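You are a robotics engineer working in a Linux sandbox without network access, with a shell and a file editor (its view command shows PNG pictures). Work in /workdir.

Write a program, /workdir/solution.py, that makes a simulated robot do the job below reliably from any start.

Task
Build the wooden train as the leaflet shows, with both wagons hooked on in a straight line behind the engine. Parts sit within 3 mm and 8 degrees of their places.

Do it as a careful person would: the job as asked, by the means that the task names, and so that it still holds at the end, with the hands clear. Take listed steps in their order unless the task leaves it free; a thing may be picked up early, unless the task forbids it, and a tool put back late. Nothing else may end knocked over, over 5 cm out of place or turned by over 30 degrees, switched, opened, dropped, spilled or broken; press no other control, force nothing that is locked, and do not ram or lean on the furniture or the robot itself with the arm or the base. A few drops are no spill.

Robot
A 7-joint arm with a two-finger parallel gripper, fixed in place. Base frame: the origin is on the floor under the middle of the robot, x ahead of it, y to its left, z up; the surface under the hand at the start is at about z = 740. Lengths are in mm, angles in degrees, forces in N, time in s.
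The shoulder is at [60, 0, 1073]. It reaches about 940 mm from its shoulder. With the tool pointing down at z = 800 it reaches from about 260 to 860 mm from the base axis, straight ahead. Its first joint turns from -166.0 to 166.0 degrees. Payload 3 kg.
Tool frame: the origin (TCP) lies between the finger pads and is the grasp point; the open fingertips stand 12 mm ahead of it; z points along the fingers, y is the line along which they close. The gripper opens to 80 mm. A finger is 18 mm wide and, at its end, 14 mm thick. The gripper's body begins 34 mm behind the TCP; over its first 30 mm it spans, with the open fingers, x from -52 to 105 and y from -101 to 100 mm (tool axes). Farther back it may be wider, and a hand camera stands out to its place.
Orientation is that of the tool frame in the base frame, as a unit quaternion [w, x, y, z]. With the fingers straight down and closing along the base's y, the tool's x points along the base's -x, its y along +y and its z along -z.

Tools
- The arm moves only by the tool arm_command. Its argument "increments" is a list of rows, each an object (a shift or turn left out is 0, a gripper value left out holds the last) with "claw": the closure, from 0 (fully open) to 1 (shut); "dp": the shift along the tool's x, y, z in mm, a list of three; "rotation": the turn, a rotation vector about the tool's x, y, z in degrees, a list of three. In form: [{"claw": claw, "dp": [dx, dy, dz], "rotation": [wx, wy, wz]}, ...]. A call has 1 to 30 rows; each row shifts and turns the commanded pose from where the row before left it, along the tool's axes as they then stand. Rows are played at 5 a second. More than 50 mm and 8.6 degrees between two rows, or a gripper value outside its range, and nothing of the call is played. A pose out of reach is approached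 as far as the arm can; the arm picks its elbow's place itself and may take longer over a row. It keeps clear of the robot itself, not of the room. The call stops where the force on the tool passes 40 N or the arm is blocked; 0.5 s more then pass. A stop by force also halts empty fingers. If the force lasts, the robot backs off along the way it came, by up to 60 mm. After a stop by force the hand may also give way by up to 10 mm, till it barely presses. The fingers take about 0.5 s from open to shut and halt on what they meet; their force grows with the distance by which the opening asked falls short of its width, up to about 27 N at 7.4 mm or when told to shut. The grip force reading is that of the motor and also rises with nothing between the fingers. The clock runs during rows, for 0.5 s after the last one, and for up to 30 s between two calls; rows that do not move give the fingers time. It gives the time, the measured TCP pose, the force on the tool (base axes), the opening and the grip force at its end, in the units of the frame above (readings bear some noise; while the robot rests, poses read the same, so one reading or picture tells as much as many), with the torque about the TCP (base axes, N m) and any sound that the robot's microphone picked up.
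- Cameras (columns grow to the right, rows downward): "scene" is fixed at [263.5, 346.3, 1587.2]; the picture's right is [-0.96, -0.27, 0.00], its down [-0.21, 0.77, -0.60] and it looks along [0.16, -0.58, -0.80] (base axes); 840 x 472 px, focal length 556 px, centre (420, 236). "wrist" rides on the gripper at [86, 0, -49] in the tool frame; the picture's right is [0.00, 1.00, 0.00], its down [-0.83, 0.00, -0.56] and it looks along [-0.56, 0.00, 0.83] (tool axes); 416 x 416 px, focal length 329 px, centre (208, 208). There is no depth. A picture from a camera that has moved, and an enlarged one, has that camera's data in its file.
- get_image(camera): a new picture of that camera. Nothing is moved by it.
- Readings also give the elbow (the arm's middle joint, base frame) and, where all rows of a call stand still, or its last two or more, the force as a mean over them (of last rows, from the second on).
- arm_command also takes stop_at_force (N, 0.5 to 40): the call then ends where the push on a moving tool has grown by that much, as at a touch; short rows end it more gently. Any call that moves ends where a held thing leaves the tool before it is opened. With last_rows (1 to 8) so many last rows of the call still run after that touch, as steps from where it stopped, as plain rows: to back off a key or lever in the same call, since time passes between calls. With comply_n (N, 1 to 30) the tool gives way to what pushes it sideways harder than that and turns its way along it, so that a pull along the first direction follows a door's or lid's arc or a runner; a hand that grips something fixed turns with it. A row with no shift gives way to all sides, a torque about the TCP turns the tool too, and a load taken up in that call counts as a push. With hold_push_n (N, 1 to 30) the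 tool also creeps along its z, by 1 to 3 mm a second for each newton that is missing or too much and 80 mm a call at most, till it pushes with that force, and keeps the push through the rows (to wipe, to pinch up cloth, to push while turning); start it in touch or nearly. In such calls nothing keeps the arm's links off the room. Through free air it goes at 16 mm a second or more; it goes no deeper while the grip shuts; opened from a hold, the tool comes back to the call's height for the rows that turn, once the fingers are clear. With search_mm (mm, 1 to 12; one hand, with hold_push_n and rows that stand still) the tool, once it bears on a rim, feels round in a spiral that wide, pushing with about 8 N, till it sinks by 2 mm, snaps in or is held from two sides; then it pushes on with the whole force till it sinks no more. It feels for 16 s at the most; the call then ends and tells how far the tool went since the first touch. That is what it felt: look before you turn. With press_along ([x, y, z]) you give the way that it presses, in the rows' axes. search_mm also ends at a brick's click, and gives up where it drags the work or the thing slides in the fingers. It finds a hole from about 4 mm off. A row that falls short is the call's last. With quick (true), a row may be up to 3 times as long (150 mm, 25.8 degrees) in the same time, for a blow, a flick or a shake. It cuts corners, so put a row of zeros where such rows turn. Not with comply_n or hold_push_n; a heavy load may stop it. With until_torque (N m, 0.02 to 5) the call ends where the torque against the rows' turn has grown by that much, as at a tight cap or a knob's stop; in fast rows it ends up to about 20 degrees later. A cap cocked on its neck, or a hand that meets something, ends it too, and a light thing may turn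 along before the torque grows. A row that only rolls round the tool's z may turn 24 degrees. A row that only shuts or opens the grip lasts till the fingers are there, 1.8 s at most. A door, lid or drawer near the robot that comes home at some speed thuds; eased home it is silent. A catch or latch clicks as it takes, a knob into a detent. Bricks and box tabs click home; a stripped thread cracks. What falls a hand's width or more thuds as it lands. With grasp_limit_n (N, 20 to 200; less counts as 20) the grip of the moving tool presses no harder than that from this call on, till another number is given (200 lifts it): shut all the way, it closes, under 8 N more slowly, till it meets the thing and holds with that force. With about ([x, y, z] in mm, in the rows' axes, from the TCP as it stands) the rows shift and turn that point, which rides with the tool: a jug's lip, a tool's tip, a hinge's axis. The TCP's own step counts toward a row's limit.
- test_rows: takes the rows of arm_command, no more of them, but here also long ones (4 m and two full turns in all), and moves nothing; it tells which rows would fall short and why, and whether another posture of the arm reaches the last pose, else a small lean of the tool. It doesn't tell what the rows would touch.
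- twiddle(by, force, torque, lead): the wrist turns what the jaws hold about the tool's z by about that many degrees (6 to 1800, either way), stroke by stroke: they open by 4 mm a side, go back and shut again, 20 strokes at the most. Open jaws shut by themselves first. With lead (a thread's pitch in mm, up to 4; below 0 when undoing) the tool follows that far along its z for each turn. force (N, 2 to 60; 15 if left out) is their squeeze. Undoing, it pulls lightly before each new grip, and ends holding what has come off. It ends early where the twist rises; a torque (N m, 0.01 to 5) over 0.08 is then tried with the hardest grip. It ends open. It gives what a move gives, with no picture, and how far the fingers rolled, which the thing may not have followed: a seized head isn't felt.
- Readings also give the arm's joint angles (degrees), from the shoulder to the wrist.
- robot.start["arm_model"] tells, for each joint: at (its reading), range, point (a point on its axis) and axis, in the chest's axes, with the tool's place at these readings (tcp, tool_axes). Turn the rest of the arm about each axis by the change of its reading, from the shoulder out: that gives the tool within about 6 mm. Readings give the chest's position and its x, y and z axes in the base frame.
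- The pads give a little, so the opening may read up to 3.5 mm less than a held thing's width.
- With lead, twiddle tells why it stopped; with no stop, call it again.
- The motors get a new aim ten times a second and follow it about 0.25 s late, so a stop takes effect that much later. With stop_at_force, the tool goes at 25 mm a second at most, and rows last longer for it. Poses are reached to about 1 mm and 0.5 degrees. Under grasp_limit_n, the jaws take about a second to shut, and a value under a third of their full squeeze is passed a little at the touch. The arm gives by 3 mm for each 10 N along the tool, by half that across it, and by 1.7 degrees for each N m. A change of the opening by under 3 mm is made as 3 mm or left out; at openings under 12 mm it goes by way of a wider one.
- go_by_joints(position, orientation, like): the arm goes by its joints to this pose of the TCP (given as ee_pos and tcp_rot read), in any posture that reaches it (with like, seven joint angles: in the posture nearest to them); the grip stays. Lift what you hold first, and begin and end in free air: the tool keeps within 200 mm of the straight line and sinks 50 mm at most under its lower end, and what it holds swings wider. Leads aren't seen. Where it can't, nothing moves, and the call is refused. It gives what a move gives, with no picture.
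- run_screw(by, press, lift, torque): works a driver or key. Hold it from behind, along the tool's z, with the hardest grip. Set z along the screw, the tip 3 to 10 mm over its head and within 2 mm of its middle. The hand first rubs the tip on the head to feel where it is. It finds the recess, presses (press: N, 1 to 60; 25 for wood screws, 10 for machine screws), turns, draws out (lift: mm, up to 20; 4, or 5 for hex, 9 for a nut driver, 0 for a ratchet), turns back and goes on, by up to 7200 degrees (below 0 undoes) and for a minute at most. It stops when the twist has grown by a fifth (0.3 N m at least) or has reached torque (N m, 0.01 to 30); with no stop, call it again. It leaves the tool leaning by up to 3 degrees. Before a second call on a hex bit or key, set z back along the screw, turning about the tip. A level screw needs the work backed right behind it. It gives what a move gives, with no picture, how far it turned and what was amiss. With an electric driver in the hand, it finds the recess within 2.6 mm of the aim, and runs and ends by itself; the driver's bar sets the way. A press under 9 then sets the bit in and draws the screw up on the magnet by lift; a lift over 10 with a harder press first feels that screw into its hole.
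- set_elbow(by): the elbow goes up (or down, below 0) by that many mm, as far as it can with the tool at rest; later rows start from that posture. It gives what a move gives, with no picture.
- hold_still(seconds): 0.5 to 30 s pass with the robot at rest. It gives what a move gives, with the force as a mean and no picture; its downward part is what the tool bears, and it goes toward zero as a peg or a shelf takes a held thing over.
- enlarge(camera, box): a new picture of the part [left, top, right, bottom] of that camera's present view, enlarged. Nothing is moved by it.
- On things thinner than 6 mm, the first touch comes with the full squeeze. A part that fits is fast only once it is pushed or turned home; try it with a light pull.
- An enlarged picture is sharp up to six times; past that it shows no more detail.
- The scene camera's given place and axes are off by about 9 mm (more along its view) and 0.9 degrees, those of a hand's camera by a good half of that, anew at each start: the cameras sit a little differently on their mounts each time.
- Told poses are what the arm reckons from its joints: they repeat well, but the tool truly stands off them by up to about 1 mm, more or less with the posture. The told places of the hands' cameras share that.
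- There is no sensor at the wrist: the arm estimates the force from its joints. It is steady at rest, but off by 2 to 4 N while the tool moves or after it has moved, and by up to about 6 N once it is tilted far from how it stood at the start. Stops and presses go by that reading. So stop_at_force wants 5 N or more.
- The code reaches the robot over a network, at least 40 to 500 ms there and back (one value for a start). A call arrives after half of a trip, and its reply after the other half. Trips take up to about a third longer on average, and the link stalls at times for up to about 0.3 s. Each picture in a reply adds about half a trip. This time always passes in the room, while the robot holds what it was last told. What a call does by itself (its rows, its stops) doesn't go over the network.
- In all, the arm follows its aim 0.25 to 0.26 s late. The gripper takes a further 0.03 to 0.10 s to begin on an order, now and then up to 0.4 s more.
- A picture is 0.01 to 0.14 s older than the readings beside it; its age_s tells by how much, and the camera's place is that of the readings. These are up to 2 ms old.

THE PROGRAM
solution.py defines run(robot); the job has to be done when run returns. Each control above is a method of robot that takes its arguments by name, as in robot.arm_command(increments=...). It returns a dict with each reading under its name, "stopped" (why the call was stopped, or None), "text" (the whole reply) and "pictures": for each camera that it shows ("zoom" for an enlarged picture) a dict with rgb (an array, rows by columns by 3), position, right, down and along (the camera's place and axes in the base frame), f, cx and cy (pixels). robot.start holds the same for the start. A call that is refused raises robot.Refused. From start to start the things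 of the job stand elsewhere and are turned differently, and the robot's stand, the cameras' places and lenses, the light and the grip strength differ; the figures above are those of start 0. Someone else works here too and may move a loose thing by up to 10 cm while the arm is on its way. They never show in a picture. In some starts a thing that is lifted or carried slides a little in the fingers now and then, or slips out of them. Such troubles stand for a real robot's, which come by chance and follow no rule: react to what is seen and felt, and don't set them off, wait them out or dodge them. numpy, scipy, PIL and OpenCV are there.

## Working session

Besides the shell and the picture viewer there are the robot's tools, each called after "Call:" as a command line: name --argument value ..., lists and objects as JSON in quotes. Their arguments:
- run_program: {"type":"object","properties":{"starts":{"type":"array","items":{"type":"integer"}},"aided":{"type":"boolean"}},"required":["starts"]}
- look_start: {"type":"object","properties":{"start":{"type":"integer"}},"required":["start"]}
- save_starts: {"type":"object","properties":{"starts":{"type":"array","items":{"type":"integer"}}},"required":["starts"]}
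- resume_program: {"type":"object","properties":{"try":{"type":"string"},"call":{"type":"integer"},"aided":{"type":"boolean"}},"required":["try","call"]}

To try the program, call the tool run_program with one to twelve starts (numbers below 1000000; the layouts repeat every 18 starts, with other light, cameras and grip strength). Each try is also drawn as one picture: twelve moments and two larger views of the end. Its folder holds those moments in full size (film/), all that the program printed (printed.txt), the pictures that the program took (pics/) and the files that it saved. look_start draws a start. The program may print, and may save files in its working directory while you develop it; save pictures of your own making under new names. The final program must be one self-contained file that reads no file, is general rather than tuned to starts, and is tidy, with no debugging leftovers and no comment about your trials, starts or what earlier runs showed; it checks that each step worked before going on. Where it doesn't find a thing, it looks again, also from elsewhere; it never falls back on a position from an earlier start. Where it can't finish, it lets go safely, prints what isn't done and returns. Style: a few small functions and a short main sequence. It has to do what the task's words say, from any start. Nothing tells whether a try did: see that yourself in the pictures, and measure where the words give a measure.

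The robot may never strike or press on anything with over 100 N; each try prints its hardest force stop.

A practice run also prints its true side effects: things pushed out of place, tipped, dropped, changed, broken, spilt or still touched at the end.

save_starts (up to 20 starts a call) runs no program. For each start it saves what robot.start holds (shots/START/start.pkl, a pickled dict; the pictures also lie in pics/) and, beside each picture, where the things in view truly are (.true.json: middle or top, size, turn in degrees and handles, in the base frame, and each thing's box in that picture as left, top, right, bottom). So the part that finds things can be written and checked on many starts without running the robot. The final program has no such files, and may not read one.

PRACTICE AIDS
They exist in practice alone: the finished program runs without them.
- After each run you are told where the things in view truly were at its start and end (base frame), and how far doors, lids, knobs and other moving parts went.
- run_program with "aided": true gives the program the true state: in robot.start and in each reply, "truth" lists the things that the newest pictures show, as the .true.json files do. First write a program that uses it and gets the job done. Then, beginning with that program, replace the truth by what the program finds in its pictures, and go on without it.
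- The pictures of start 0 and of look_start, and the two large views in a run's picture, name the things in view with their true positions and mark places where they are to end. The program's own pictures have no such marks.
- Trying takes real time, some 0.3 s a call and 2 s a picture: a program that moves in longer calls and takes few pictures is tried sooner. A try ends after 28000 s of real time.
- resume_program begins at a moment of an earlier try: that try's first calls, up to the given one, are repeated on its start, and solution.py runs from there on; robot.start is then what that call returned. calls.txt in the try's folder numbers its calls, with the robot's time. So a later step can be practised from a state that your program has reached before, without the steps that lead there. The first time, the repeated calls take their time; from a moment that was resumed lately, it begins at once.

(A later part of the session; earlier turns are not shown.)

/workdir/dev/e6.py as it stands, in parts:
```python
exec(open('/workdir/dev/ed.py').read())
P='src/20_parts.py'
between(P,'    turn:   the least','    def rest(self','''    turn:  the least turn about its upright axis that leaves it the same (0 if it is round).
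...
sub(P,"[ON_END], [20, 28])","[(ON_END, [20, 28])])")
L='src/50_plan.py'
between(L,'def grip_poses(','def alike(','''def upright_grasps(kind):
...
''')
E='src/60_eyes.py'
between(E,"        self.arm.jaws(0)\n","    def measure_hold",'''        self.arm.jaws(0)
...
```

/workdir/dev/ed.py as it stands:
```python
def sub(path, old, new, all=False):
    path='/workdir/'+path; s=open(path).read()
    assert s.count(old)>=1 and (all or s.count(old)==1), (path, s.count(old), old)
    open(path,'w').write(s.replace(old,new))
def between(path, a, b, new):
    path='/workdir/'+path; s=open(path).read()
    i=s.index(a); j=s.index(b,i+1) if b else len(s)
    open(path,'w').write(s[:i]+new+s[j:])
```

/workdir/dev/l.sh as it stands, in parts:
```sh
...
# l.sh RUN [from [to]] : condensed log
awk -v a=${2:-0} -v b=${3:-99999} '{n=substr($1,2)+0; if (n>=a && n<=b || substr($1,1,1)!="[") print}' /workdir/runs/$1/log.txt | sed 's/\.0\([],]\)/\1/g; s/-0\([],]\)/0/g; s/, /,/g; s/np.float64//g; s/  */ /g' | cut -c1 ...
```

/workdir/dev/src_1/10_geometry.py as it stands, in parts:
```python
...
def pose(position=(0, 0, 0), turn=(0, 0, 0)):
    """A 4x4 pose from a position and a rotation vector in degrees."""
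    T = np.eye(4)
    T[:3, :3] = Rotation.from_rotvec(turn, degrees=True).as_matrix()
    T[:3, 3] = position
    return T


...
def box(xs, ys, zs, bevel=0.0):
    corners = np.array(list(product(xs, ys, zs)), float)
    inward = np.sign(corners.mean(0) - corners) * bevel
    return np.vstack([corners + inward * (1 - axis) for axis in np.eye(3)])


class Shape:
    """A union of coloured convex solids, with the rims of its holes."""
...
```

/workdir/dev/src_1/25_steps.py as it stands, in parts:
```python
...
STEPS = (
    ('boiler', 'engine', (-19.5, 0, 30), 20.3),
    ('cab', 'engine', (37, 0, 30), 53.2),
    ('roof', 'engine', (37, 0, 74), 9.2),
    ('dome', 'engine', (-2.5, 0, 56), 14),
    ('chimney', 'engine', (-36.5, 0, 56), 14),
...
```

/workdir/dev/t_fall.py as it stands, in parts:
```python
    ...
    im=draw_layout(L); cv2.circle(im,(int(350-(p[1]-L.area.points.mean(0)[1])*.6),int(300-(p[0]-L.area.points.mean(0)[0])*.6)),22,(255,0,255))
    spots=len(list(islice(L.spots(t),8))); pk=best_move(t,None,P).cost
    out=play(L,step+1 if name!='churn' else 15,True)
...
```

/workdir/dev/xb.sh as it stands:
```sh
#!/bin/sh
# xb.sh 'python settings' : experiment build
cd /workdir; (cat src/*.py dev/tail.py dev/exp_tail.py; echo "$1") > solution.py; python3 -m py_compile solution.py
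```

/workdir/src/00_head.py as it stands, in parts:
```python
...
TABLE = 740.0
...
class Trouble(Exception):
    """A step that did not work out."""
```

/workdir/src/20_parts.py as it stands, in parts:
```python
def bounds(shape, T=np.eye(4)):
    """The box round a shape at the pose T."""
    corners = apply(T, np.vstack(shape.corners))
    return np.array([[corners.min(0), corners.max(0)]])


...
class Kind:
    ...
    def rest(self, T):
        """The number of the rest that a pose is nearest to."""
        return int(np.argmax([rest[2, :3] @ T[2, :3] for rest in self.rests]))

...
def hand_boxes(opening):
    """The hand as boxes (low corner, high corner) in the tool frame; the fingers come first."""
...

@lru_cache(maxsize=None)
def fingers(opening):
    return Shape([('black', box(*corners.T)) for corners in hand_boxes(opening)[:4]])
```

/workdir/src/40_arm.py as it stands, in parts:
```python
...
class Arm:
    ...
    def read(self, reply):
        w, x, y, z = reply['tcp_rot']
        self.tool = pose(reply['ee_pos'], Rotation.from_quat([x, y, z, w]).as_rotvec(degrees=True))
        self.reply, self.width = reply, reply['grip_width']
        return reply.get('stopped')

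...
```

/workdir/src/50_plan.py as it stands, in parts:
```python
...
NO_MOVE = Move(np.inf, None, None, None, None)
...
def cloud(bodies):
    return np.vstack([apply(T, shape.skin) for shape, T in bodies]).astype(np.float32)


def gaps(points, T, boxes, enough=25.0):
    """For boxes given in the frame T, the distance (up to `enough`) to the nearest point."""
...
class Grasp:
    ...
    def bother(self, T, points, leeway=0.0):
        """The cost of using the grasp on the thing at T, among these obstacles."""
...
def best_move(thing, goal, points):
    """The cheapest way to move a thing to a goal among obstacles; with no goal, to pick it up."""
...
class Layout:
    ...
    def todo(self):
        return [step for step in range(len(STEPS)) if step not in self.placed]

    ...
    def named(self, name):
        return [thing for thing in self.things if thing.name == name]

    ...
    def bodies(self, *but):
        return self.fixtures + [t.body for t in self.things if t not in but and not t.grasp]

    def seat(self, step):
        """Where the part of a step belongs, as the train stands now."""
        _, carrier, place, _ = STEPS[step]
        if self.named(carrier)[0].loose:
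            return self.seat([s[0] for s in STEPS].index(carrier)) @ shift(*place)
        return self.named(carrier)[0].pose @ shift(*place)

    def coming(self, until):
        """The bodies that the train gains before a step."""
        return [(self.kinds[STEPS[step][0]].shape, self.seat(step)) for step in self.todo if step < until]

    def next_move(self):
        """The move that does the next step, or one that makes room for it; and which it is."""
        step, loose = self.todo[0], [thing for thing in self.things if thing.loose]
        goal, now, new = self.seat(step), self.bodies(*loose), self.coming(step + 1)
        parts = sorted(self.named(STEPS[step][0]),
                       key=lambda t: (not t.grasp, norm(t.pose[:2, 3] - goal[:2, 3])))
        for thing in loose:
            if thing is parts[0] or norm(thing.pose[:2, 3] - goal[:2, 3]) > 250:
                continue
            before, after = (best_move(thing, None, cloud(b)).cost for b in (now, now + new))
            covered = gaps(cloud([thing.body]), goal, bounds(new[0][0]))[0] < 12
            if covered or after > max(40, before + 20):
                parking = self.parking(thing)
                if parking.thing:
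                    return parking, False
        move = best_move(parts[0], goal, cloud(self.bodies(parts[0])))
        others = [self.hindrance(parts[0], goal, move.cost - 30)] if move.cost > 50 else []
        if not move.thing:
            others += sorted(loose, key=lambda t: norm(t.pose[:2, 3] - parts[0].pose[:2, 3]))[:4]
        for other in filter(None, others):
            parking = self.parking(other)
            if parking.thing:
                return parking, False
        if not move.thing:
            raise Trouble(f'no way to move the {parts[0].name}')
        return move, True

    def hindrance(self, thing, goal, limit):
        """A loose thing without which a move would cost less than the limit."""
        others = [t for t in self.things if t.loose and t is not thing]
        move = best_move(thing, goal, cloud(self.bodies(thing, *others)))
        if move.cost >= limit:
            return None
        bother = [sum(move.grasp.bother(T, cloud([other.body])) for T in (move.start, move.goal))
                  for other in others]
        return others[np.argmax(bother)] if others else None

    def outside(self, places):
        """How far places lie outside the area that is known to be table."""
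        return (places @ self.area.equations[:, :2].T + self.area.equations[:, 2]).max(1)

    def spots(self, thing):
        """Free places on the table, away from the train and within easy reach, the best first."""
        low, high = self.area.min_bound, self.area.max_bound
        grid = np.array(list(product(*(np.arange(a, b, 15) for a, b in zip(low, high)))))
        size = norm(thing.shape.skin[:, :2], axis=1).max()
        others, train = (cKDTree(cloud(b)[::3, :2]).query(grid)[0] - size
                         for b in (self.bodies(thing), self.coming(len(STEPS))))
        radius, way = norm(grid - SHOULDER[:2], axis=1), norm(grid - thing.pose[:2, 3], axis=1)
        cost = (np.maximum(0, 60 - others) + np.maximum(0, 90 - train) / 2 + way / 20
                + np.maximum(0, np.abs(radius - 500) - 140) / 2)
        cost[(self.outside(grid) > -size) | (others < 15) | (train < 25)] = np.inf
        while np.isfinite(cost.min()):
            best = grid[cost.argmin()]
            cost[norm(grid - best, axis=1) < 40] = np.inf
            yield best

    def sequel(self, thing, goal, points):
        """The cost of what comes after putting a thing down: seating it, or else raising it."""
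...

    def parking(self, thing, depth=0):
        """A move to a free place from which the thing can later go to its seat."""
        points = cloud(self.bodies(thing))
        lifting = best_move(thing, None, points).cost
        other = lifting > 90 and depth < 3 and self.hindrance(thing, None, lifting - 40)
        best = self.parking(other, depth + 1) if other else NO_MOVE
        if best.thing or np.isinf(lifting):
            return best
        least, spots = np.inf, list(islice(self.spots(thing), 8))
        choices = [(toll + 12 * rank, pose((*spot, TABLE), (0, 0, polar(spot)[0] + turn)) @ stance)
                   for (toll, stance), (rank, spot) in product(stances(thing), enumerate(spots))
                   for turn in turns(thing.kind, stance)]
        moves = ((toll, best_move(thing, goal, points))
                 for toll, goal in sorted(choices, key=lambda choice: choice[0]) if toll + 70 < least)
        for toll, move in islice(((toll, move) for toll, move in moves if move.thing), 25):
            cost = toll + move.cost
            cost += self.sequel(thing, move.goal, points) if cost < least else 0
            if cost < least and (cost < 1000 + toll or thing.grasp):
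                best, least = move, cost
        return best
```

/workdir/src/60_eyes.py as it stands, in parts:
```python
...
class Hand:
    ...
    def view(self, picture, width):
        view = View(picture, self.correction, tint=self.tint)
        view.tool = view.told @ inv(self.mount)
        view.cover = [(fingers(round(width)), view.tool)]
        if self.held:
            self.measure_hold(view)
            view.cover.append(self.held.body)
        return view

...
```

```bash
cd /workdir && python3 - <<'EOF'
exec(open('/workdir/dev/ed.py').read())
sub('src/20_parts.py','''@lru_cache(maxsize=None)
def fingers(opening):
    return Shape([('black', box(*corners.T)) for corners in hand_boxes(opening)[:4]])
''','''@lru_cache(maxsize=None)
def hand_shape(opening, pieces=4):
    """The first few of those boxes as a shape."""
    return Shape([('black', box(*corners.T)) for corners in hand_boxes(opening)[:pieces]])
''')
sub('src/60_eyes.py','fingers(round(','hand_shape(round(',all=True)
between('src/50_plan.py','    def next_move(self):','    def outside(self','''    def next_move(self):
        """The move that does the next step, or one that makes room for it; and which it is."""
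        step = self.todo[0]
        goal = self.seat(step)
        part = min(self.named(STEPS[step][0]), key=lambda t: norm(t.pose[:2, 3] - goal[:2, 3]))
        move = best_move(part, goal, cloud(self.bodies(part)))
        for parking in self.preparations(part, step, move.cost):
            if parking.thing:
                return parking, False
        if not move.thing:
            raise Trouble(f'no way to move the {part.name}')
        return move, True

    def preparations(self, part, step, cost):
        """Moves that are due before a step, or that would make it cost less."""
        goal, loose = self.seat(step), [thing for thing in self.things if thing.loose]
        now, new = self.bodies(*loose), self.coming(step + 1)
        for thing in loose:
            if thing is not part and norm(thing.pose[:2, 3] - goal[:2, 3]) < 250:
                before, after = (best_move(thing, None, cloud(b)).cost for b in (now, now + new))
                covered = gaps(cloud([thing.body]), goal, bounds(part.shape))[0] < 12
                if covered or after > max(40, before + 20):
                    yield self.parking(thing)
        fallen = part.kind.rest(part.pose) > 0 and not part.perched
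        if fallen and cost > 100:
            yield self.parking(part)
        if cost > 50:
            yield self.clearing(part, goal, cost - 30)
        if not fallen and np.isinf(cost):
            yield self.parking(part)

    def clearing(self, thing, goal, limit, depth=0):
        """The parking of a loose thing without which a move would cost less than the limit."""
        others = [t for t in self.things if t.loose and t is not thing]
        move = best_move(thing, goal, cloud(self.bodies(thing, *others)))
        if move.cost >= limit or not others:
            return NO_MOVE
        ends = move.start, move.goal
        other = max(others, key=lambda t: sum(move.grasp.bother(T, cloud([t.body])) for T in ends))
        hand = hand_shape(round(move.grasp.opening), None)
        return self.parking(other, [(hand, T @ move.grasp.tool) for T in ends], depth)

''')
between('src/50_plan.py','    def spots(self, thing):','        radius, way','''    def spots(self, thing, reserved):
        """Free places on the table within easy reach, away from the train that is to come and
        from other reserved bodies; the best first."""
        low, high = self.area.min_bound, self.area.max_bound
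        grid = np.array(list(product(*(np.arange(a, b, 15) for a, b in zip(low, high)))))
        size = norm(thing.shape.skin[:, :2], axis=1).max()
        clouds = cloud(self.bodies(thing)), cloud(self.coming(len(STEPS)) + list(reserved))
        others, train = (cKDTree(points[points[:, 2] < TABLE + 100][::3, :2]).query(grid)[0] - size
                         for points in clouds)
''')
between('src/50_plan.py','    def parking(self, thing, depth=0):','        choices = [','''    def parking(self, thing, reserved=(), depth=0):
        """A move to a free place from which the thing can later go to its seat."""
        points, best = cloud(self.bodies(thing)), NO_MOVE
        lifting = best_move(thing, None, points).cost
        if lifting > 90 and depth < 3:
            best = self.clearing(thing, None, lifting - 40, depth + 1)
        if best.thing or np.isinf(lifting):
            return best
        least, spots = np.inf, list(islice(self.spots(thing, reserved), 8))
''')
sub('dev/t_fall.py','L.spots(t)','L.spots(t,())')
EOF
grep -n "fingers(" dev/*.py | head; sed -i 's/fingers(round(/hand_shape(round(/g' dev/show.py dev/t_*.py
(timeout 400 python3 dev/t_fall.py 1 "[(0,'dome',3,3),(9,'dome',2,4),(1,'dome',1,4),(6,'chimney',1,4),(7,'chimney',2,4),(10,'dome',1,4),(12,'churn',1,12)]" &
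timeout 400 python3 dev/t_fall.py 2 "[(3,'dome',1,3),(11,'dome',3,5),(4,'dome',1,4),(5,'chimney',1,4),(6,'dome',1,5),(7,'dome',1,3),(12,'dome',1,4)]"; wait)
```

```text
dev/show.py:7:    v=View(dict(e['cam'],rgb=cv2.imdecode(e['rgb'],-1)),nx['D'],tint=nx['tint']); v.tool=v.told@inv(e['mount']); v.cover=[(fingers(round(e['width'])),v.tool)]
dev/t_play.py:7:    v=View(pic,e['D'],tint=e['tint']); tool=v.told@inv(e['mount']); H=(K['chimney'].shape,tool@S[50]['hold']); v.cover=[(fingers(24),tool),H]
3 dome 1 324 spots 8 pick 45 PARK dome 48 t27/27 r1 l90 | PARK dome 49 t24/63 r0 l3 | dome 35 t0/0 9s
0 dome 3 656 spots 8 pick 119 PARK dome 121 t31/16 r2 l104 | PARK dome 97 t35/12 r1 l90 | PARK dome 57 t21/63 r0 l6 | dome 35 t0/0 19s
9 dome 2 547 spots 8 pick 121 PARK dome 122 t20/20 r2 l113 | PARK dome 57 t17/6 r1 l90 | PARK dome 50 t24/63 r0 l3 | dome 35 t0/0 24s
1 dome 1 385 spots 8 pick 48 PARK dome 66 t24/63 r0 l3 | dome 35 t0/0 5s
6 chimney 1 755 spots 8 pick inf TROUBLE no way to move the chimney 1s
11 dome 3 440 spots 8 pick 113 PARK dome 138 t20/20 r3 l151 | PARK dome 87 t28/19 r2 l104 | PARK dome 62 t29/6 r1 l90 | PARK dome 58 t24/63 r0 l3 | dome 35 t0/0 48s
4 dome 1 620 spots 8 pick 135 PARK chimney 2 t0/0 r0 l0 | TROUBLE no way to move the dome 13s
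5 chimney 1 535 spots 8 pick 146 PARK yellow ring 16 t12/12 r0 l0 | PARK chimney 106 t0/0 r1 l83 | chimney 54 t47/36 15s
6 dome 1 657 spots 8 pick 59 PARK dome 62 t9/9 r1 l90 | PARK dome 56 t24/63 r0 l3 | dome 35 t0/0 13s
7 dome 1 703 spots 8 pick 45 PARK dome 66 t21/63 r0 l6 | dome 35 t0/0 3s
12 dome 1 542 spots 8 pick 45 PARK dome 55 t24/63 r0 l3 | dome 35 t0/0 4s
7 chimney 2 611 spots 8 pick 90 PARK chimney 91 t3/3 r2 l180 | PARK chimney 107 t60/23 r1 l97 | chimney 56 t50/33 64s
10 dome 1 415 spots 8 pick 49 PARK dome 69 t18/18 r1 l90 | PARK dome 53 t24/63 r0 l3 | dome 35 t0/0 11s
12 churn 1 474 spots 8 pick 87 churn 10 t0/0 | churn 10 t0/0 | PARK churn 106 t0/0 r1 l90 | churn 97 t51/39 19s
```

View /workdir/dev/f1.png

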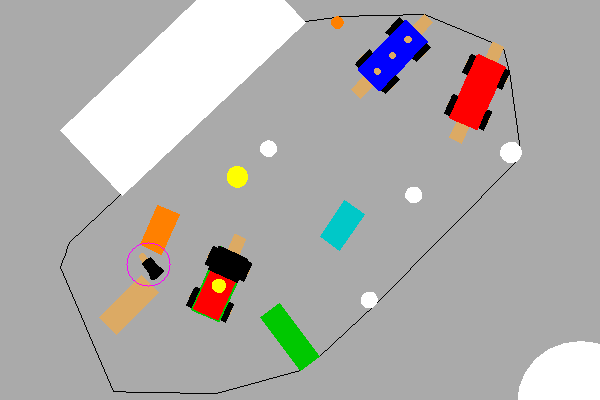

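View /workdir/dev/f2.png

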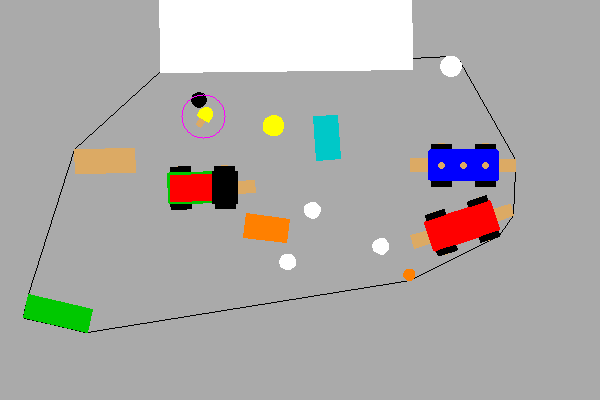

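```bash
cd /workdir && python3 - <<'EOF'
exec(open('/workdir/dev/ed.py').read())
between('src/50_plan.py','        cost = (np.maximum(0, 60 - others)','    def sequel(','''        berth = 140 if thing.kind.rest(thing.pose) else 60
        cost = (np.maximum(0, berth - others) + np.maximum(0, 90 - train) / 2 + way / 20
                + np.maximum(0, np.abs(radius - 500) - 140) / 2)
        cost[(self.outside(grid) > -size) | (others < 15) | (train < 25)] = np.inf
        while np.isfinite(cost.min()):
            best = grid[cost.argmin()]
            cost[norm(grid - best, axis=1) < berth / 2] = np.inf
            yield best

''')
EOF
(timeout 500 python3 dev/t_fall.py 2 "[(4,'dome',1,4),(0,'dome',1,4),(1,'chimney',1,4),(2,'dome',1,3),(3,'chimney',1,4),(9,'dome',1,5),(10,'dome',2,5),(11,'chimney',1,4)]" &
timeout 500 python3 dev/t_fall.py 3 "[(3,'dome',1,3),(11,'dome',1,5),(4,'dome',1,4),(5,'chimney',1,4),(6,'dome',1,5),(7,'dome',1,3),(12,'dome',1,4),(5,'lamp',1,15),(6,'white ring',1,7)]"; wait)
```

```text
3 dome 1 540 spots 8 pick 45 PARK dome 46 t18/18 r1 l90 | PARK dome 53 t24/63 r0 l3 | dome 35 t0/0 9s
4 dome 1 620 spots 8 pick 135 PARK chimney 2 t0/0 r0 l0 | PARK dome 52 t15/15 r1 l90 | PARK dome 51 t24/63 r0 l3 | dome 60 t12/12 16s
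11 dome 1 423 spots 8 pick 45 PARK dome 48 t39/39 r1 l90 | PARK dome 49 t24/63 r0 l3 | dome 35 t0/0 12s
0 dome 1 470 spots 8 pick 128 PARK yellow ring 12 t12/12 r0 l0 | PARK dome 84 t21/63 r0 l6 | dome 54 t12/12 10s
4 dome 1 406 spots 8 pick 45 PARK dome 50 t24/63 r0 l3 | dome 60 t12/12 7s
5 chimney 1 337 spots 8 pick 46 chimney 57 t50/33 1s
1 chimney 1 545 spots 8 pick inf PARK orange block 0 t0/0 r0 l0 | PARK chimney 108 t0/0 r1 l83 | PARK chimney 53 t17/63 r0 l3 | chimney 0 t0/0 12s
2 dome 1 309 spots 8 pick 50 PARK dome 53 t27/27 r1 l90 | PARK dome 49 t24/63 r0 l3 | dome 35 t0/0 8s
3 chimney 1 324 spots 8 pick 42 chimney 54 t50/33 1s
6 dome 1 689 spots 8 pick 170 PARK dome 171 t20/20 r1 l90 | PARK dome 52 t24/63 r0 l3 | dome 35 t0/0 35s
9 dome 1 542 spots 8 pick 168 PARK dome 180 t42/42 r1 l90 | PARK dome 49 t24/63 r0 l3 | dome 35 t0/0 26s
7 dome 1 378 spots 8 pick 73 PARK dome 74 t12/12 r1 l90 | PARK dome 50 t24/63 r0 l3 | dome 35 t0/0 10s
12 dome 1 651 spots 8 pick 155 PARK orange block 5 t0/0 r0 l0 | PARK dome 54 t24/24 r1 l90 | PARK dome 49 t24/60 r0 l6 | dome 35 t0/0 11s
10 dome 2 561 spots 8 pick 101 PARK dome 104 t0/0 r2 l113 | PARK dome 58 t29/6 r1 l90 | PARK dome 56 t24/63 r0 l3 | dome 35 t0/0 26s
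5 lamp 1 337 spots 8 pick 48 PARK lamp 51 t30/30 r1 l90 | PARK lamp 51 t18/58 r0 l14 | lamp 21 t12/12 4s
11 chimney 1 590 spots 8 pick 78 PARK chimney 80 t31/31 r1 l83 | chimney 52 t50/33 7s
6 white ring 1 567 spots 8 pick 45 PARK white ring 52 t57/19 r0 l14 | white ring 25 t0/0 2s
```

```bash
cd /workdir && dev/xb.sh "MODES=['base','light','facet','facet']; PICK=lambda r:'dome'; LIMIT=1800"
```

```text
(no output)
```

Call:
run_program --starts '[9,1,16,8]' --aided true

```text
start 9: the program ran to its end; ended at 517 s after 190 calls; force stops 0; side effects: none; picture: runs/055_start9/film.png
truly, at the start (base frame, mm): toy engine middle [665.0, -37.0, 787.0], turned -112.0 degrees; red boiler block middle [449.0, 18.0, 760.0], turned -151.0 degrees; black chimney middle [830.0, -59.0, 762.0], turned -171.0 degrees; yellow steam dome middle [610.0, 115.0, 757.0], turned -82.0 degrees; yellow cab block middle [790.0, -115.0, 762.0], turned -77.0 degrees; black cab roof middle [519.0, -88.0, 748.0], turned -85.0 degrees; goods wagon middle [685.0, -471.0, 788.0], turned -92.0 degrees; orange long block middle [478.0, -389.0, 751.0], turned -2.0 degrees; white round block middle [675.0, -193.0, 751.0], turned 177.0 degrees; teal long block middle [784.0, 23.0, 751.0], turned 150.0 degrees; yellow round block middle [515.0, -487.0, 751.0], turned 140.0 degrees; green plank middle [508.0, 123.0, 746.0], turned 19.0 degrees; milk wagon middle [601.0, -513.0, 767.0], turned -96.0 degrees; toy milk churn middle [774.0, -172.0, 763.0], turned -71.0 degrees; toy milk churn middle [442.0, -180.0, 763.0], turned -147.0 degrees; toy milk churn middle [425.0, -481.0, 763.0], turned 5.0 degrees
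truly, at the end (base frame, mm): toy engine middle [668.0, -34.0, 787.0], turned -112.0 degrees; red boiler block middle [679.0, -3.0, 790.0], turned -112.0 degrees; black chimney middle [830.0, -59.0, 762.0], turned -171.0 degrees; yellow steam dome middle [607.0, -88.0, 751.0], turned 152.0 degrees; yellow cab block middle [659.0, -55.0, 792.0], turned -112.0 degrees; black cab roof middle [659.0, -54.0, 821.0], turned -112.0 degrees; goods wagon middle [685.0, -471.0, 788.0], turned -92.0 degrees; orange long block middle [478.0, -389.0, 751.0], turned -2.0 degrees; white round block middle [675.0, -193.0, 751.0], turned 177.0 degrees; teal long block middle [784.0, 23.0, 751.0], turned 150.0 degrees; yellow round block middle [515.0, -487.0, 751.0], turned 140.0 degrees; green plank middle [508.0, 123.0, 746.0], turned 19.0 degrees; milk wagon middle [601.0, -513.0, 767.0], turned -96.0 degrees; toy milk churn middle [774.0, -172.0, 763.0], turned -71.0 degrees; toy milk churn middle [442.0, -180.0, 763.0], turned -147.0 degrees; toy milk churn middle [425.0, -481.0, 763.0], turned 5.0 degrees
dome {'base': '1+0/1', 'light': '0+0/1', 'facet': '0+0/0'}
done 3 real 545 cpu 172 ['dome gone', '3:no clear way for the hand', '3:no clear way for the hand', '3:no clear way for the hand', '3:no clear way for the hand', '3:no clear way for the hand', '3:no clear way for the hand']

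start 1: the program ran to its end; ended at 795 s after 401 calls; force stops 0; side effects: none; picture: runs/055_start1/film.png
truly, at the start (base frame, mm): toy engine middle [564.0, -131.0, 787.0], turned -80.0 degrees; red boiler block middle [586.0, 196.0, 760.0], turned -171.0 degrees; black chimney middle [445.0, -56.0, 762.0], turned 53.0 degrees; yellow steam dome middle [596.0, -280.0, 757.0], turned 13.0 degrees; yellow cab block middle [678.0, -184.0, 762.0], turned 176.0 degrees; black cab roof middle [396.0, 166.0, 748.0], turned 176.0 degrees; goods wagon middle [677.0, -534.0, 788.0], turned -110.0 degrees; orange long block middle [669.0, -24.0, 751.0], turned -9.0 degrees; white round block middle [415.0, -293.0, 751.0], turned -163.0 degrees; teal long block middle [391.0, 15.0, 751.0], turned -89.0 degrees; yellow round block middle [387.0, -413.0, 751.0], turned 122.0 degrees; green plank middle [348.0, -139.0, 746.0], turned -106.0 degrees; milk wagon middle [453.0, -585.0, 767.0], turned -59.0 degrees; toy milk churn middle [512.0, -421.0, 763.0], turned -13.0 degrees; toy milk churn middle [347.0, -288.0, 763.0], turned 157.0 degrees; toy milk churn middle [569.0, -458.0, 763.0], turned 34.0 degrees
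truly, at the end (base frame, mm): toy engine middle [563.0, -130.0, 787.0], turned -80.0 degrees; red boiler block middle [557.0, -97.0, 790.0], turned 100.0 degrees; black chimney middle [445.0, -56.0, 762.0], turned 53.0 degrees; yellow steam dome middle [744.0, -74.0, 751.0], turned -5.0 degrees; yellow cab block middle [568.0, -153.0, 792.0], turned 100.0 degrees; black cab roof middle [568.0, -153.0, 821.0], turned 101.0 degrees; goods wagon middle [677.0, -534.0, 788.0], turned -110.0 degrees; orange long block middle [669.0, -24.0, 751.0], turned -9.0 degrees; white round block middle [415.0, -293.0, 751.0], turned -163.0 degrees; teal long block middle [391.0, 15.0, 751.0], turned -89.0 degrees; yellow round block middle [387.0, -413.0, 751.0], turned 122.0 degrees; green plank middle [348.0, -139.0, 746.0], turned -106.0 degrees; milk wagon middle [453.0, -585.0, 767.0], turned -59.0 degrees; toy milk churn middle [512.0, -421.0, 763.0], turned -13.0 degrees; toy milk churn middle [347.0, -288.0, 763.0], turned 157.0 degrees; toy milk churn middle [569.0, -458.0, 763.0], turned 34.0 degrees
dome {'base': '0+0/1', 'light': '0+0/1', 'facet': '1+0/2'}
done 3 real 831 cpu 167 ['2:the roof is not where it was', '3:not in', '3:no clear way for the hand', '3:the dome is not where it was', '3:not in', 'dome gone', '3:no clear way for the hand', '3:no clear way for the hand']

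start 16: the program ran to its end; ended at 530 s after 332 calls; force stops 0; side effects: none; picture: runs/055_start16/film.png
truly, at the start (base frame, mm): toy engine middle [460.0, 377.0, 787.0], turned -51.0 degrees; red boiler block middle [502.0, 555.0, 760.0], turned -113.0 degrees; black chimney middle [310.0, 233.0, 762.0], turned -79.0 degrees; yellow steam dome middle [565.0, 227.0, 757.0], turned 144.0 degrees; yellow cab block middle [571.0, 405.0, 762.0], turned 157.0 degrees; black cab roof middle [411.0, 223.0, 748.0], turned 54.0 degrees; goods wagon middle [877.0, 58.0, 788.0], turned -7.0 degrees; orange long block middle [341.0, 312.0, 751.0], turned -20.0 degrees; white round block middle [504.0, 195.0, 751.0], turned 34.0 degrees; teal long block middle [585.0, 144.0, 751.0], turned 87.0 degrees; yellow round block middle [728.0, 301.0, 751.0], turned -173.0 degrees; green plank middle [176.0, 455.0, 746.0], turned 48.0 degrees; milk wagon middle [699.0, -61.0, 767.0], turned -47.0 degrees; toy milk churn middle [685.0, 96.0, 763.0], turned 66.0 degrees; toy milk churn middle [758.0, 201.0, 763.0], turned -28.0 degrees; toy milk churn middle [645.0, -132.0, 763.0], turned -136.0 degrees
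truly, at the end (base frame, mm): toy engine middle [459.0, 377.0, 787.0], turned -51.0 degrees; red boiler block middle [438.0, 403.0, 790.0], turned -51.0 degrees; black chimney middle [310.0, 233.0, 762.0], turned -79.0 degrees; yellow steam dome middle [449.0, 386.0, 821.0], turned -154.0 degrees; yellow cab block middle [474.0, 360.0, 792.0], turned 129.0 degrees; black cab roof middle [475.0, 359.0, 821.0], turned 129.0 degrees; goods wagon middle [877.0, 58.0, 788.0], turned -7.0 degrees; orange long block middle [341.0, 312.0, 751.0], turned -20.0 degrees; white round block middle [504.0, 195.0, 751.0], turned 34.0 degrees; teal long block middle [585.0, 144.0, 751.0], turned 87.0 degrees; yellow round block middle [728.0, 301.0, 751.0], turned -173.0 degrees; green plank middle [176.0, 455.0, 746.0], turned 48.0 degrees; milk wagon middle [699.0, -61.0, 767.0], turned -47.0 degrees; toy milk churn middle [685.0, 96.0, 763.0], turned 66.0 degrees; toy milk churn middle [758.0, 201.0, 763.0], turned -28.0 degrees; toy milk churn middle [645.0, -132.0, 763.0], turned -136.0 degrees
dome {'base': '0+0/1', 'light': '2+0/3', 'facet': '0+0/3'}
done 4 real 500 cpu 60 ['4:the dome is not where it was', '4:the dome is not where it was', '4:the dome is not where it was', '4:the dome is not where it was', '4:the dome is not where it was', '4:the dome is not where it was']

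start 8: the program ran to its end; ended at 473 s after 244 calls; force stops 0; side effects: none; picture: runs/055_start8/film.png
truly, at the start (base frame, mm): toy engine middle [510.0, -129.0, 787.0], turned -92.0 degrees; red boiler block middle [398.0, 8.0, 760.0], turned -143.0 degrees; black chimney middle [598.0, 173.0, 762.0], turned -175.0 degrees; yellow steam dome middle [477.0, 67.0, 757.0], turned 82.0 degrees; yellow cab block middle [639.0, -99.0, 762.0], turned 92.0 degrees; black cab roof middle [638.0, 47.0, 748.0], turned 84.0 degrees; goods wagon middle [515.0, -529.0, 788.0], turned -129.0 degrees; orange long block middle [564.0, -265.0, 751.0], turned -141.0 degrees; white round block middle [610.0, -175.0, 751.0], turned 113.0 degrees; teal long block middle [291.0, -218.0, 751.0], turned 32.0 degrees; yellow round block middle [513.0, -357.0, 751.0], turned 35.0 degrees; green plank middle [368.0, -107.0, 746.0], turned 135.0 degrees; milk wagon middle [356.0, -455.0, 767.0], turned -73.0 degrees; toy milk churn middle [394.0, -236.0, 763.0], turned -85.0 degrees; toy milk churn middle [268.0, -507.0, 763.0], turned 61.0 degrees; toy milk churn middle [643.0, -354.0, 763.0], turned 2.0 degrees
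truly, at the end (base frame, mm): toy engine middle [511.0, -127.0, 787.0], turned -92.0 degrees; red boiler block middle [512.0, -93.0, 790.0], turned -92.0 degrees; black chimney middle [598.0, 173.0, 762.0], turned -175.0 degrees; yellow steam dome middle [515.0, -114.0, 818.0], turned 17.0 degrees; yellow cab block middle [510.0, -149.0, 792.0], turned 88.0 degrees; black cab roof middle [511.0, -150.0, 821.0], turned 88.0 degrees; goods wagon middle [515.0, -529.0, 788.0], turned -129.0 degrees; orange long block middle [564.0, -265.0, 751.0], turned -141.0 degrees; white round block middle [610.0, -175.0, 751.0], turned 113.0 degrees; teal long block middle [291.0, -218.0, 751.0], turned 32.0 degrees; yellow round block middle [513.0, -357.0, 751.0], turned 35.0 degrees; green plank middle [368.0, -107.0, 746.0], turned 135.0 degrees; milk wagon middle [356.0, -455.0, 767.0], turned -73.0 degrees; toy milk churn middle [394.0, -236.0, 763.0], turned -85.0 degrees; toy milk churn middle [268.0, -507.0, 763.0], turned 61.0 degrees; toy milk churn middle [643.0, -354.0, 763.0], turned 2.0 degrees
dome {'base': '0+0/0', 'light': '0+0/0', 'facet': '1+0/2'}
done 4 real 426 cpu 55 ['dome perched', '4:the dome is not where it was', 'dome perched', '4:the dome is not where it was', 'dome perched', '4:the dome is not where it was', 'dome perched', '4:the dome is not where it was']
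```

```bash
cd /workdir && for s in 9 1 16 8; do echo "== $s"; grep -E "EXP|TROUBLE|ASTRAY|MOVE 3|STOPPED|SOUND|LOST" runs/055_start$s/log.txt | sed 's/\.0\([],]\)/\1/g; s/, /,/g' | cut -c1-190 | head -24; done
```

```text
== 9
[89 t163] MOVE 3 dome seat cost 36 grip [0,0,26] 22 from [12,563,766,63,0,0] to [-2,615,821,69,0,0]
[108 t194] EXP dome light 1 off [-0.7,0.2,0.3,-0,0.2] k 0 F 1.8 az 0 tilt [8] OK
[108 t194] MOVE 3 dome seat cost 70 grip [0,0,26] 22 from [-2,614,822,69,0,-0] to [-2,614,822,69,-0,0]
[125 t218] SOUND heard: thud
[126 t220] EXP dome base -1 off [-0.8,1.3,-1.1,-0,0.1] k 0 F 0.4 az 1 tilt [90] POP [False]
[136 t247] ASTRAY dome False
[148 t282] MOVE 3 dome PARK cost 201 grip [-6,0,18] 30.688434303496166 from [-9,555,757,206,38,19] to [-8,413,757,2,-42,-1]
[149 t308] TROUBLE no clear way for the hand v60 [0.42,0.41] [0.92,0.92]
[157 t329] MOVE 3 dome PARK cost 201 grip [-6,0,18] 30.688434303496166 from [-9,555,757,206,38,19] to [-8,413,757,2,-42,-1]
[158 t353] TROUBLE no clear way for the hand v63 [0.93,0.99] [0.91,0.94]
[165 t370] MOVE 3 dome PARK cost 201 grip [-6,0,18] 30.688434303496166 from [-9,555,757,206,38,19] to [-8,413,757,2,-42,-1]
[166 t392] TROUBLE no clear way for the hand v66 [0.85,1] [0.92,0.94]
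[173 t410] MOVE 3 dome PARK cost 201 grip [-6,0,18] 30.688434303496166 from [-9,555,757,206,38,19] to [-8,413,757,2,-42,-1]
[174 t433] TROUBLE no clear way for the hand v69 [0.87,1] [0.89,0.89]
[181 t450] MOVE 3 dome PARK cost 201 grip [-6,0,18] 30.688434303496166 from [-9,555,757,206,38,19] to [-8,413,757,2,-42,-1]
[182 t473] TROUBLE no clear way for the hand v72 [0.88,1] [0.92,0.94]
[189 t491] MOVE 3 dome PARK cost 201 grip [-6,0,18] 30.688434303496166 from [-9,555,757,206,38,19] to [-8,413,757,2,-42,-1]
[190 t517] TROUBLE no clear way for the hand v75 [1,1] [0.91,0.89]
== 1
[81 t145]   LOST roof
[81 t145] TROUBLE the roof is not where it was v34 [0] [0]
[115 t212] MOVE 3 dome seat cost 35 grip [0,0,26] 22 from [-28,606,766,-18,0,-0] to [-13,515,821,-68,-0,-0]
[141 t243] EXP dome facet 1 off [1.4,0.2,-0.6,0.4,-0.1] k 0 F 0.3 az -180 tilt [8] OK
[141 t243] MOVE 3 dome seat cost 69 grip [0,0,26] 22 from [-13,515,822,112,-0,0] to [-13,515,822,112,0,-0]
[165 t276] TROUBLE not in v62 [0.74] [0.47,0.61]
[172 t294] TROUBLE no clear way for the hand v65 [0.96,1] [0,0]
[188 t327]   LOST dome
[188 t327] TROUBLE the dome is not where it was v72 [0] [0]
[203 t362] MOVE 3 dome PARK cost 51 grip [-4,0,21] 22 from [7,469,755,47,4,4] to [23,434,755,93,-0,6]
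[222 t396] MOVE 3 dome PARK cost 49 grip [-6,0,31] 22 from [22,433,757,93,-1,24] to [26,433,771,89,-1,-63]
[241 t422] MOVE 3 dome seat cost 25 grip [0,0,26] 22 from [26,433,766,-60,0,-0] to [-13,514,822,-67,-0,-0]
[260 t451] EXP dome light 1 off [0,0.2,0.4,0.1,-0] k 0 F 0.6 az -180 tilt [8] OK
[260 t451] MOVE 3 dome seat cost 59 grip [0,0,26] 22 from [-13,514,822,-67,-0,0] to [-13,514,822,-67,-0,0]
[278 t473] EXP dome base 1 off [-0,0,-0.9,-0.2,-0.2] k 0 F 0.8 az -180 tilt [8] OK
[278 t473] MOVE 3 dome seat cost 59 grip [0,0,26] 22 from [-13,514,822,113,-0,0] to [-13,514,822,113,0,-0]
[301 t505] TROUBLE not in v113 [] [0.51,0.54]
[319 t541] MOVE 3 dome seat cost 31 grip [0,0,26] 22 from [-12,631,766,61,0,0] to [-13,514,821,-67,-0,-0]
[345 t576] EXP dome facet 1 off [0.7,0.3,0.2,-0.1,0] k 0 F 2.7 az 180 tilt [90] POP [False]
[351 t590] ASTRAY dome False
[360 t615] MOVE 3 dome PARK cost 207 grip [-6,-1,17] 34.86026664562799 from [-6,687,757,196,40,12] to [24,433,757,197,40,12]
[361 t632] TROUBLE no clear way for the hand v134 [0.44,0.44] [0.92,0.92]
[368 t647] MOVE 3 dome PARK cost 207 grip [-6,-1,17] 34.86026664562799 from [-6,687,757,196,40,12] to [24,433,757,197,40,12]
[369 t664] TROUBLE no clear way for the hand v137 [1,0.89] [0.89,0.92]
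== 16
[91 t142] MOVE 3 dome seat cost 35 grip [0,0,26] 22 from [24,555,766,80,0,0] to [45,552,822,83,-0,0]
[117 t170] EXP dome facet 1 off [-0,0.3,-0,-0.3,0.1] k 0 F 1.8 az 0 tilt [8] OK
[117 t170] MOVE 3 dome seat cost 70 grip [0,0,26] 22 from [45,552,822,83,-0,-0] to [45,552,822,83,0,0]
[138 t191] EXP dome facet -1 off [0.5,0,0.3,0.1,0] k 0 F 1.5 az 0 tilt [8] OK
[138 t191] MOVE 3 dome seat cost 59 grip [0,0,26] 22 from [45,551,822,83,-0,-0] to [45,551,822,83,0,0]
[156 t211] EXP dome base -1 off [0.5,0.7,0.3,-0.1,-0] k 0 F 0.6 az 0 tilt [7] OK
[156 t211] MOVE 3 dome seat cost 60 grip [0,0,26] 22 from [45,552,822,83,-0,-0] to [45,552,822,83,0,0]
[175 t231] EXP dome light 1 off [0.6,0.1,0.5,0.1,-0.1] k 0 F 1.1 az 0 tilt [8] OK
[175 t231] MOVE 3 dome seat cost 59 grip [0,0,26] 22 from [45,551,822,84,-0,-0] to [45,551,822,84,0,0]
[198 t252] EXP dome facet -1 off [0.7,0.3,0.2,-0.1,0.2] k 0 F 0.8 az 0 tilt [8] OK
[198 t252] MOVE 3 dome seat cost 60 grip [0,0,26] 22 from [45,551,822,83,-0,-0] to [45,551,822,83,0,0]
[217 t273] EXP dome light 1 off [1,-0.6,0.1,0,0.1] k 0 F 0.8 az 0 tilt [94] POP [False]
[223 t287] MOVE 3 dome seat cost 59 grip [0,0,26] 22 from [45,551,822,84,-0,-0] to [45,551,822,84,0,0]
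[241 t310] EXP dome light -1 off [0.7,-0.2,-0.1,-0.1,0.1] k 0 F 1.1 az 0 tilt [97] POP [False]
[247 t326] MOVE 3 dome seat cost 69 grip [0,0,26] 22 from [45,551,822,84,-0,0] to [45,551,822,84,0,-0]
[250 t332] EXP late pop? {'name': 'yellow steam dome','centre': [449,386,821],'size': [22,22,34],'yaw': -154,'tilt': 97,'foot_top_z': [805,837]}
[250 t332]   LOST dome
[250 t332] TROUBLE the dome is not where it was v94 [0.49] [0]
[264 t367] MOVE 3 dome seat cost 69 grip [0,0,26] 22 from [45,551,822,84,-0,0] to [45,551,822,84,0,-0]
[267 t377] EXP late pop? {'name': 'yellow steam dome','centre': [449,386,821],'size': [22,22,34],'yaw': -154,'tilt': 97,'foot_top_z': [805,837]}
[267 t377]   LOST dome
[267 t377] TROUBLE the dome is not where it was v101 [0.58] [0]
[280 t406] MOVE 3 dome seat cost 69 grip [0,0,26] 22 from [45,551,822,84,-0,0] to [45,551,822,84,0,-0]
[283 t412] EXP late pop? {'name': 'yellow steam dome','centre': [449,386,821],'size': [22,22,34],'yaw': -154,'tilt': 97,'foot_top_z': [805,837]}
== 8
[109 t184] MOVE 3 dome seat cost 35 grip [0,0,26] 22 from [9,423,766,142,-0,0] to [-14,466,822,102,0,-0]
[131 t215] EXP dome facet 1 off [0.5,-0.1,0.1,0.2,0] k 0 F 3.3 az 0 tilt [8] OK
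[131 t215] MOVE 3 dome seat cost 69 grip [0,0,26] 22 from [-14,466,822,102,-0,0] to [-14,465,822,102,0,-0]
[154 t240] EXP dome facet 1 off [-0.1,0.5,0.1,0.5,0.2] k 0 F 3.5 az 0 tilt [29] POP [False]
[160 t255] ASTRAY dome [-2.8,-0.9,7.1,-18.5,18.7,-0]
[160 t255] MOVE 3 dome seat cost 84 grip [0,0,26] 22 from [-14,473,826,102,-22,15] to [-14,465,821,102,0,-0]
[163 t263]   LOST dome
[163 t263] TROUBLE the dome is not where it was v63 [0.98] [0]
[176 t298] ASTRAY dome [-2.5,-1,6.9,-18.6,18.5,-0]
[176 t298] MOVE 3 dome seat cost 89 grip [0,0,26] 22 from [-14,473,826,102,-22,14] to [-14,465,822,102,0,-0]
[179 t305]   LOST dome
[179 t305] TROUBLE the dome is not where it was v70 [0.98] [0]
[192 t337] ASTRAY dome [-2.4,-1.2,6.8,-18.8,18,-0.1]
[192 t337] MOVE 3 dome seat cost 88 grip [0,0,26] 22 from [-14,473,826,102,-22,14] to [-14,465,822,102,0,-0]
[195 t344]   LOST dome
[195 t344] TROUBLE the dome is not where it was v77 [0.96] [0]
[208 t379] ASTRAY dome [-2.6,-1.2,7,-18.7,18.8,0]
[208 t379] MOVE 3 dome seat cost 90 grip [0,0,26] 22 from [-14,473,826,102,-22,15] to [-14,465,822,102,0,-0]
[211 t386]   LOST dome
[211 t386] TROUBLE the dome is not where it was v84 [0.98] [0]
[225 t424] ASTRAY dome [-2.3,-1.1,6.8,-18.3,18,-0.2]
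[225 t424] MOVE 3 dome seat cost 89 grip [0,0,26] 22 from [-14,473,826,102,-22,14] to [-14,465,822,102,0,-0]
[228 t431]   LOST dome
[228 t431] TROUBLE the dome is not where it was v91 [0.98] [0]
```

```bash
cd /workdir && ls runs | tr '\n' ' '; ls runs/029*; cat runs/029*/printed.txt | head -20; cat dev/exp_head.py | head -60
```

```text
002_start1 003_start4 004_start8 005_start8 008_start0 008_start1 008_start10 008_start11 008_start12 008_start2 008_start3 008_start4 008_start5 008_start6 008_start7 008_start9 009_start9 010_start9 011_start9 012_start1 012_start9 013_start1 014_start1 015_start1 016_start1 016_start2 016_start3 016_start9 017_start9 018_start9 019_start9 020_start9 021_start9 022_start9 023_start9 024_start9 025_start9 026_start9 027_start9 028_start9 029_start9 030_start9 031_start9 032_start9 033_start9 034_start9 035_start9 036_start9 037_start9 038_start9 039_start9 040_start9 041_start9 042_start9 043_start9 044_start9 045_start9 046_start9 047_start9 048_start9 049_start9 050_start9 051_start9 052_start9 053_start13 053_start14 053_start15 053_start8 054_start1 054_start16 054_start17 054_start9 055_start1 055_start16 055_start8 055_start9 calls.txt
film
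film.png
pics
printed.txt
solution.py
1.12 [[0.03, -0.17], [0.1, -0.38]] [-0.03, -0.01]
1.28 [[0.02, 0.0], [0.0, -0.01]] [0.05, -0.17]
1.32 [[-0.01, -0.03], [-0.0, -0.01]] [-0.05, -0.0]
2.12 [[0.02, -0.07], [0.03, 0.14]] [0.04, -0.06]
import numpy as np
from scipy.spatial.transform import Rotation
class X:
    def __init__(s,robot):
        s.robot=robot; r=robot.arm_command(increments=[{}]); w,x,y,z=r['tcp_rot']; s.R=Rotation.from_quat([x,y,z,w]).as_matrix(); s.r=r
    def go(s,v,**k): s.r=s.robot.arm_command(increments=[{'dp':(s.R.T@np.array(v,float)).tolist()},{}],**k); return s.r
    def jaws(s,o,**k): s.r=s.robot.arm_command(increments=[{'claw':1-o/80}],**k); return s.r
    def where(s,tag):
        T=s.robot.get_image(camera='wrist')['truth']; r=s.r
        c=[[int(x) for x in t['centre']] for n in ('black chimney','yellow steam dome') for t in T if t['name']==n]
        ok=len(c)==2 and abs(c[0][2]-820)<6 and abs(c[1][2]-813)<3
        print(tag,r['ee_pos'],r['grip_width'],r['grip_force'],c,'' if ok else 'POP'); return ok
    def note(s,tag):
        r=s.r; g=lambda n:next(([*map(int,t['centre']),int(t['yaw'])] for t in r['truth'] if t['name']==n),None)
        c=g('black chimney'); s.L=getattr(s,'L',[])+[f"{tag} w{r['grip_width']} g{r['grip_force']} F{r['force']} ch{c}"]
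        d=g('yellow steam dome'); s.L[-1]+=f' dome{d}'; ok=c and abs(c[2]-820)<5 and d and abs(d[2]-813)<3
        if not ok: print('\n'.join(s.L[-3:]),'POP')
        return ok
    def free(s):
        s.robot.get_image(camera='wrist')
        for o in (21,24,37): s.jaws(o)
        return s.note('first')
    def cycles(s,tag,n,side=1.0,up=0.0,steps=(37,),seed=0,shut=0,**k):
        rng=np.random.default_rng(seed)
        for i in range(n):
            s.jaws(shut,**k); s.note('shut'); w=s.r['grip_width'],s.r['grip_force']; v=np.r_[rng.uniform(-side,side,2),rng.uniform(0,up)]
            if side or up: s.go(v); s.note(v.round(1))
            for o in steps: s.jaws(o)
            if not s.note(f'{tag} {i}'): return False
            if side or up: s.go(-v)
        print(tag,n,'fine, width',w); return True
    def fixed(s,tag,n,fwd,lat,up=0,steps=(37,)):
        a=np.radians(68); v=np.r_[fwd*np.array([np.cos(a),np.sin(a)])+lat*np.array([np.sin(a),-np.cos(a)]),up]
        for i in range(n):
            v[:2]*=-1
            s.jaws(0); s.note('shut'); p=np.array(s.r['ee_pos']); s.go(v); s.note(f"{v.round(1)} moved {(s.r['ee_pos']-p).round(1)}")
            for o in steps: s.jaws(o)
            if not s.note(f'{tag} {i}'): return False
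            if up: s.go((0,0,-up))
        print(tag,n,'fine'); return True
    def turn(s,rv,about=(0,0,0)):
        n=int(np.abs(rv).max()/8)+1
        s.r=s.robot.arm_command(increments=[{'rotation':(np.array(rv,float)/n).tolist()}]*n+[{}],about=list(about))
        s.R=s.R@Rotation.from_rotvec(rv,degrees=True).as_matrix()
    def pic(s):
        import cv2
        return cv2.cvtColor(np.asarray(s.robot.get_image(camera='wrist')['pictures']['wrist']['rgb']),cv2.COLOR_RGB2GRAY).astype(np.float32)
    def dshift(s,a,b):
        import cv2
        M=np.eye(2,3,dtype=np.float32); g=lambda i:cv2.GaussianBlur(i[10:200,40:380],(0,0),1.5)
        try: M=cv2.findTransformECC(g(a),g(b),M,cv2.MOTION_TRANSLATION)[1]
        except Exception: return None
        return (M[:,2]/6.3).astype(float).round(2).tolist()
    def P(s):
        p=s.robot.get_image(camera='wrist')['pictures']['wrist']; C=np.c_[p['right'],p['down'],p['along']]
        return np.array(p['position'])+C@np.array([0,27,140.])
    def step(s,v): s.r=s.robot.arm_command(increments=[{'dp':(s.R.T@np.array(v,float)).tolist()}])
    def servo(s,h,tol=0.3,ztol=0.4,n=14):
        for k in range(n):
            e=h-s.P()
```

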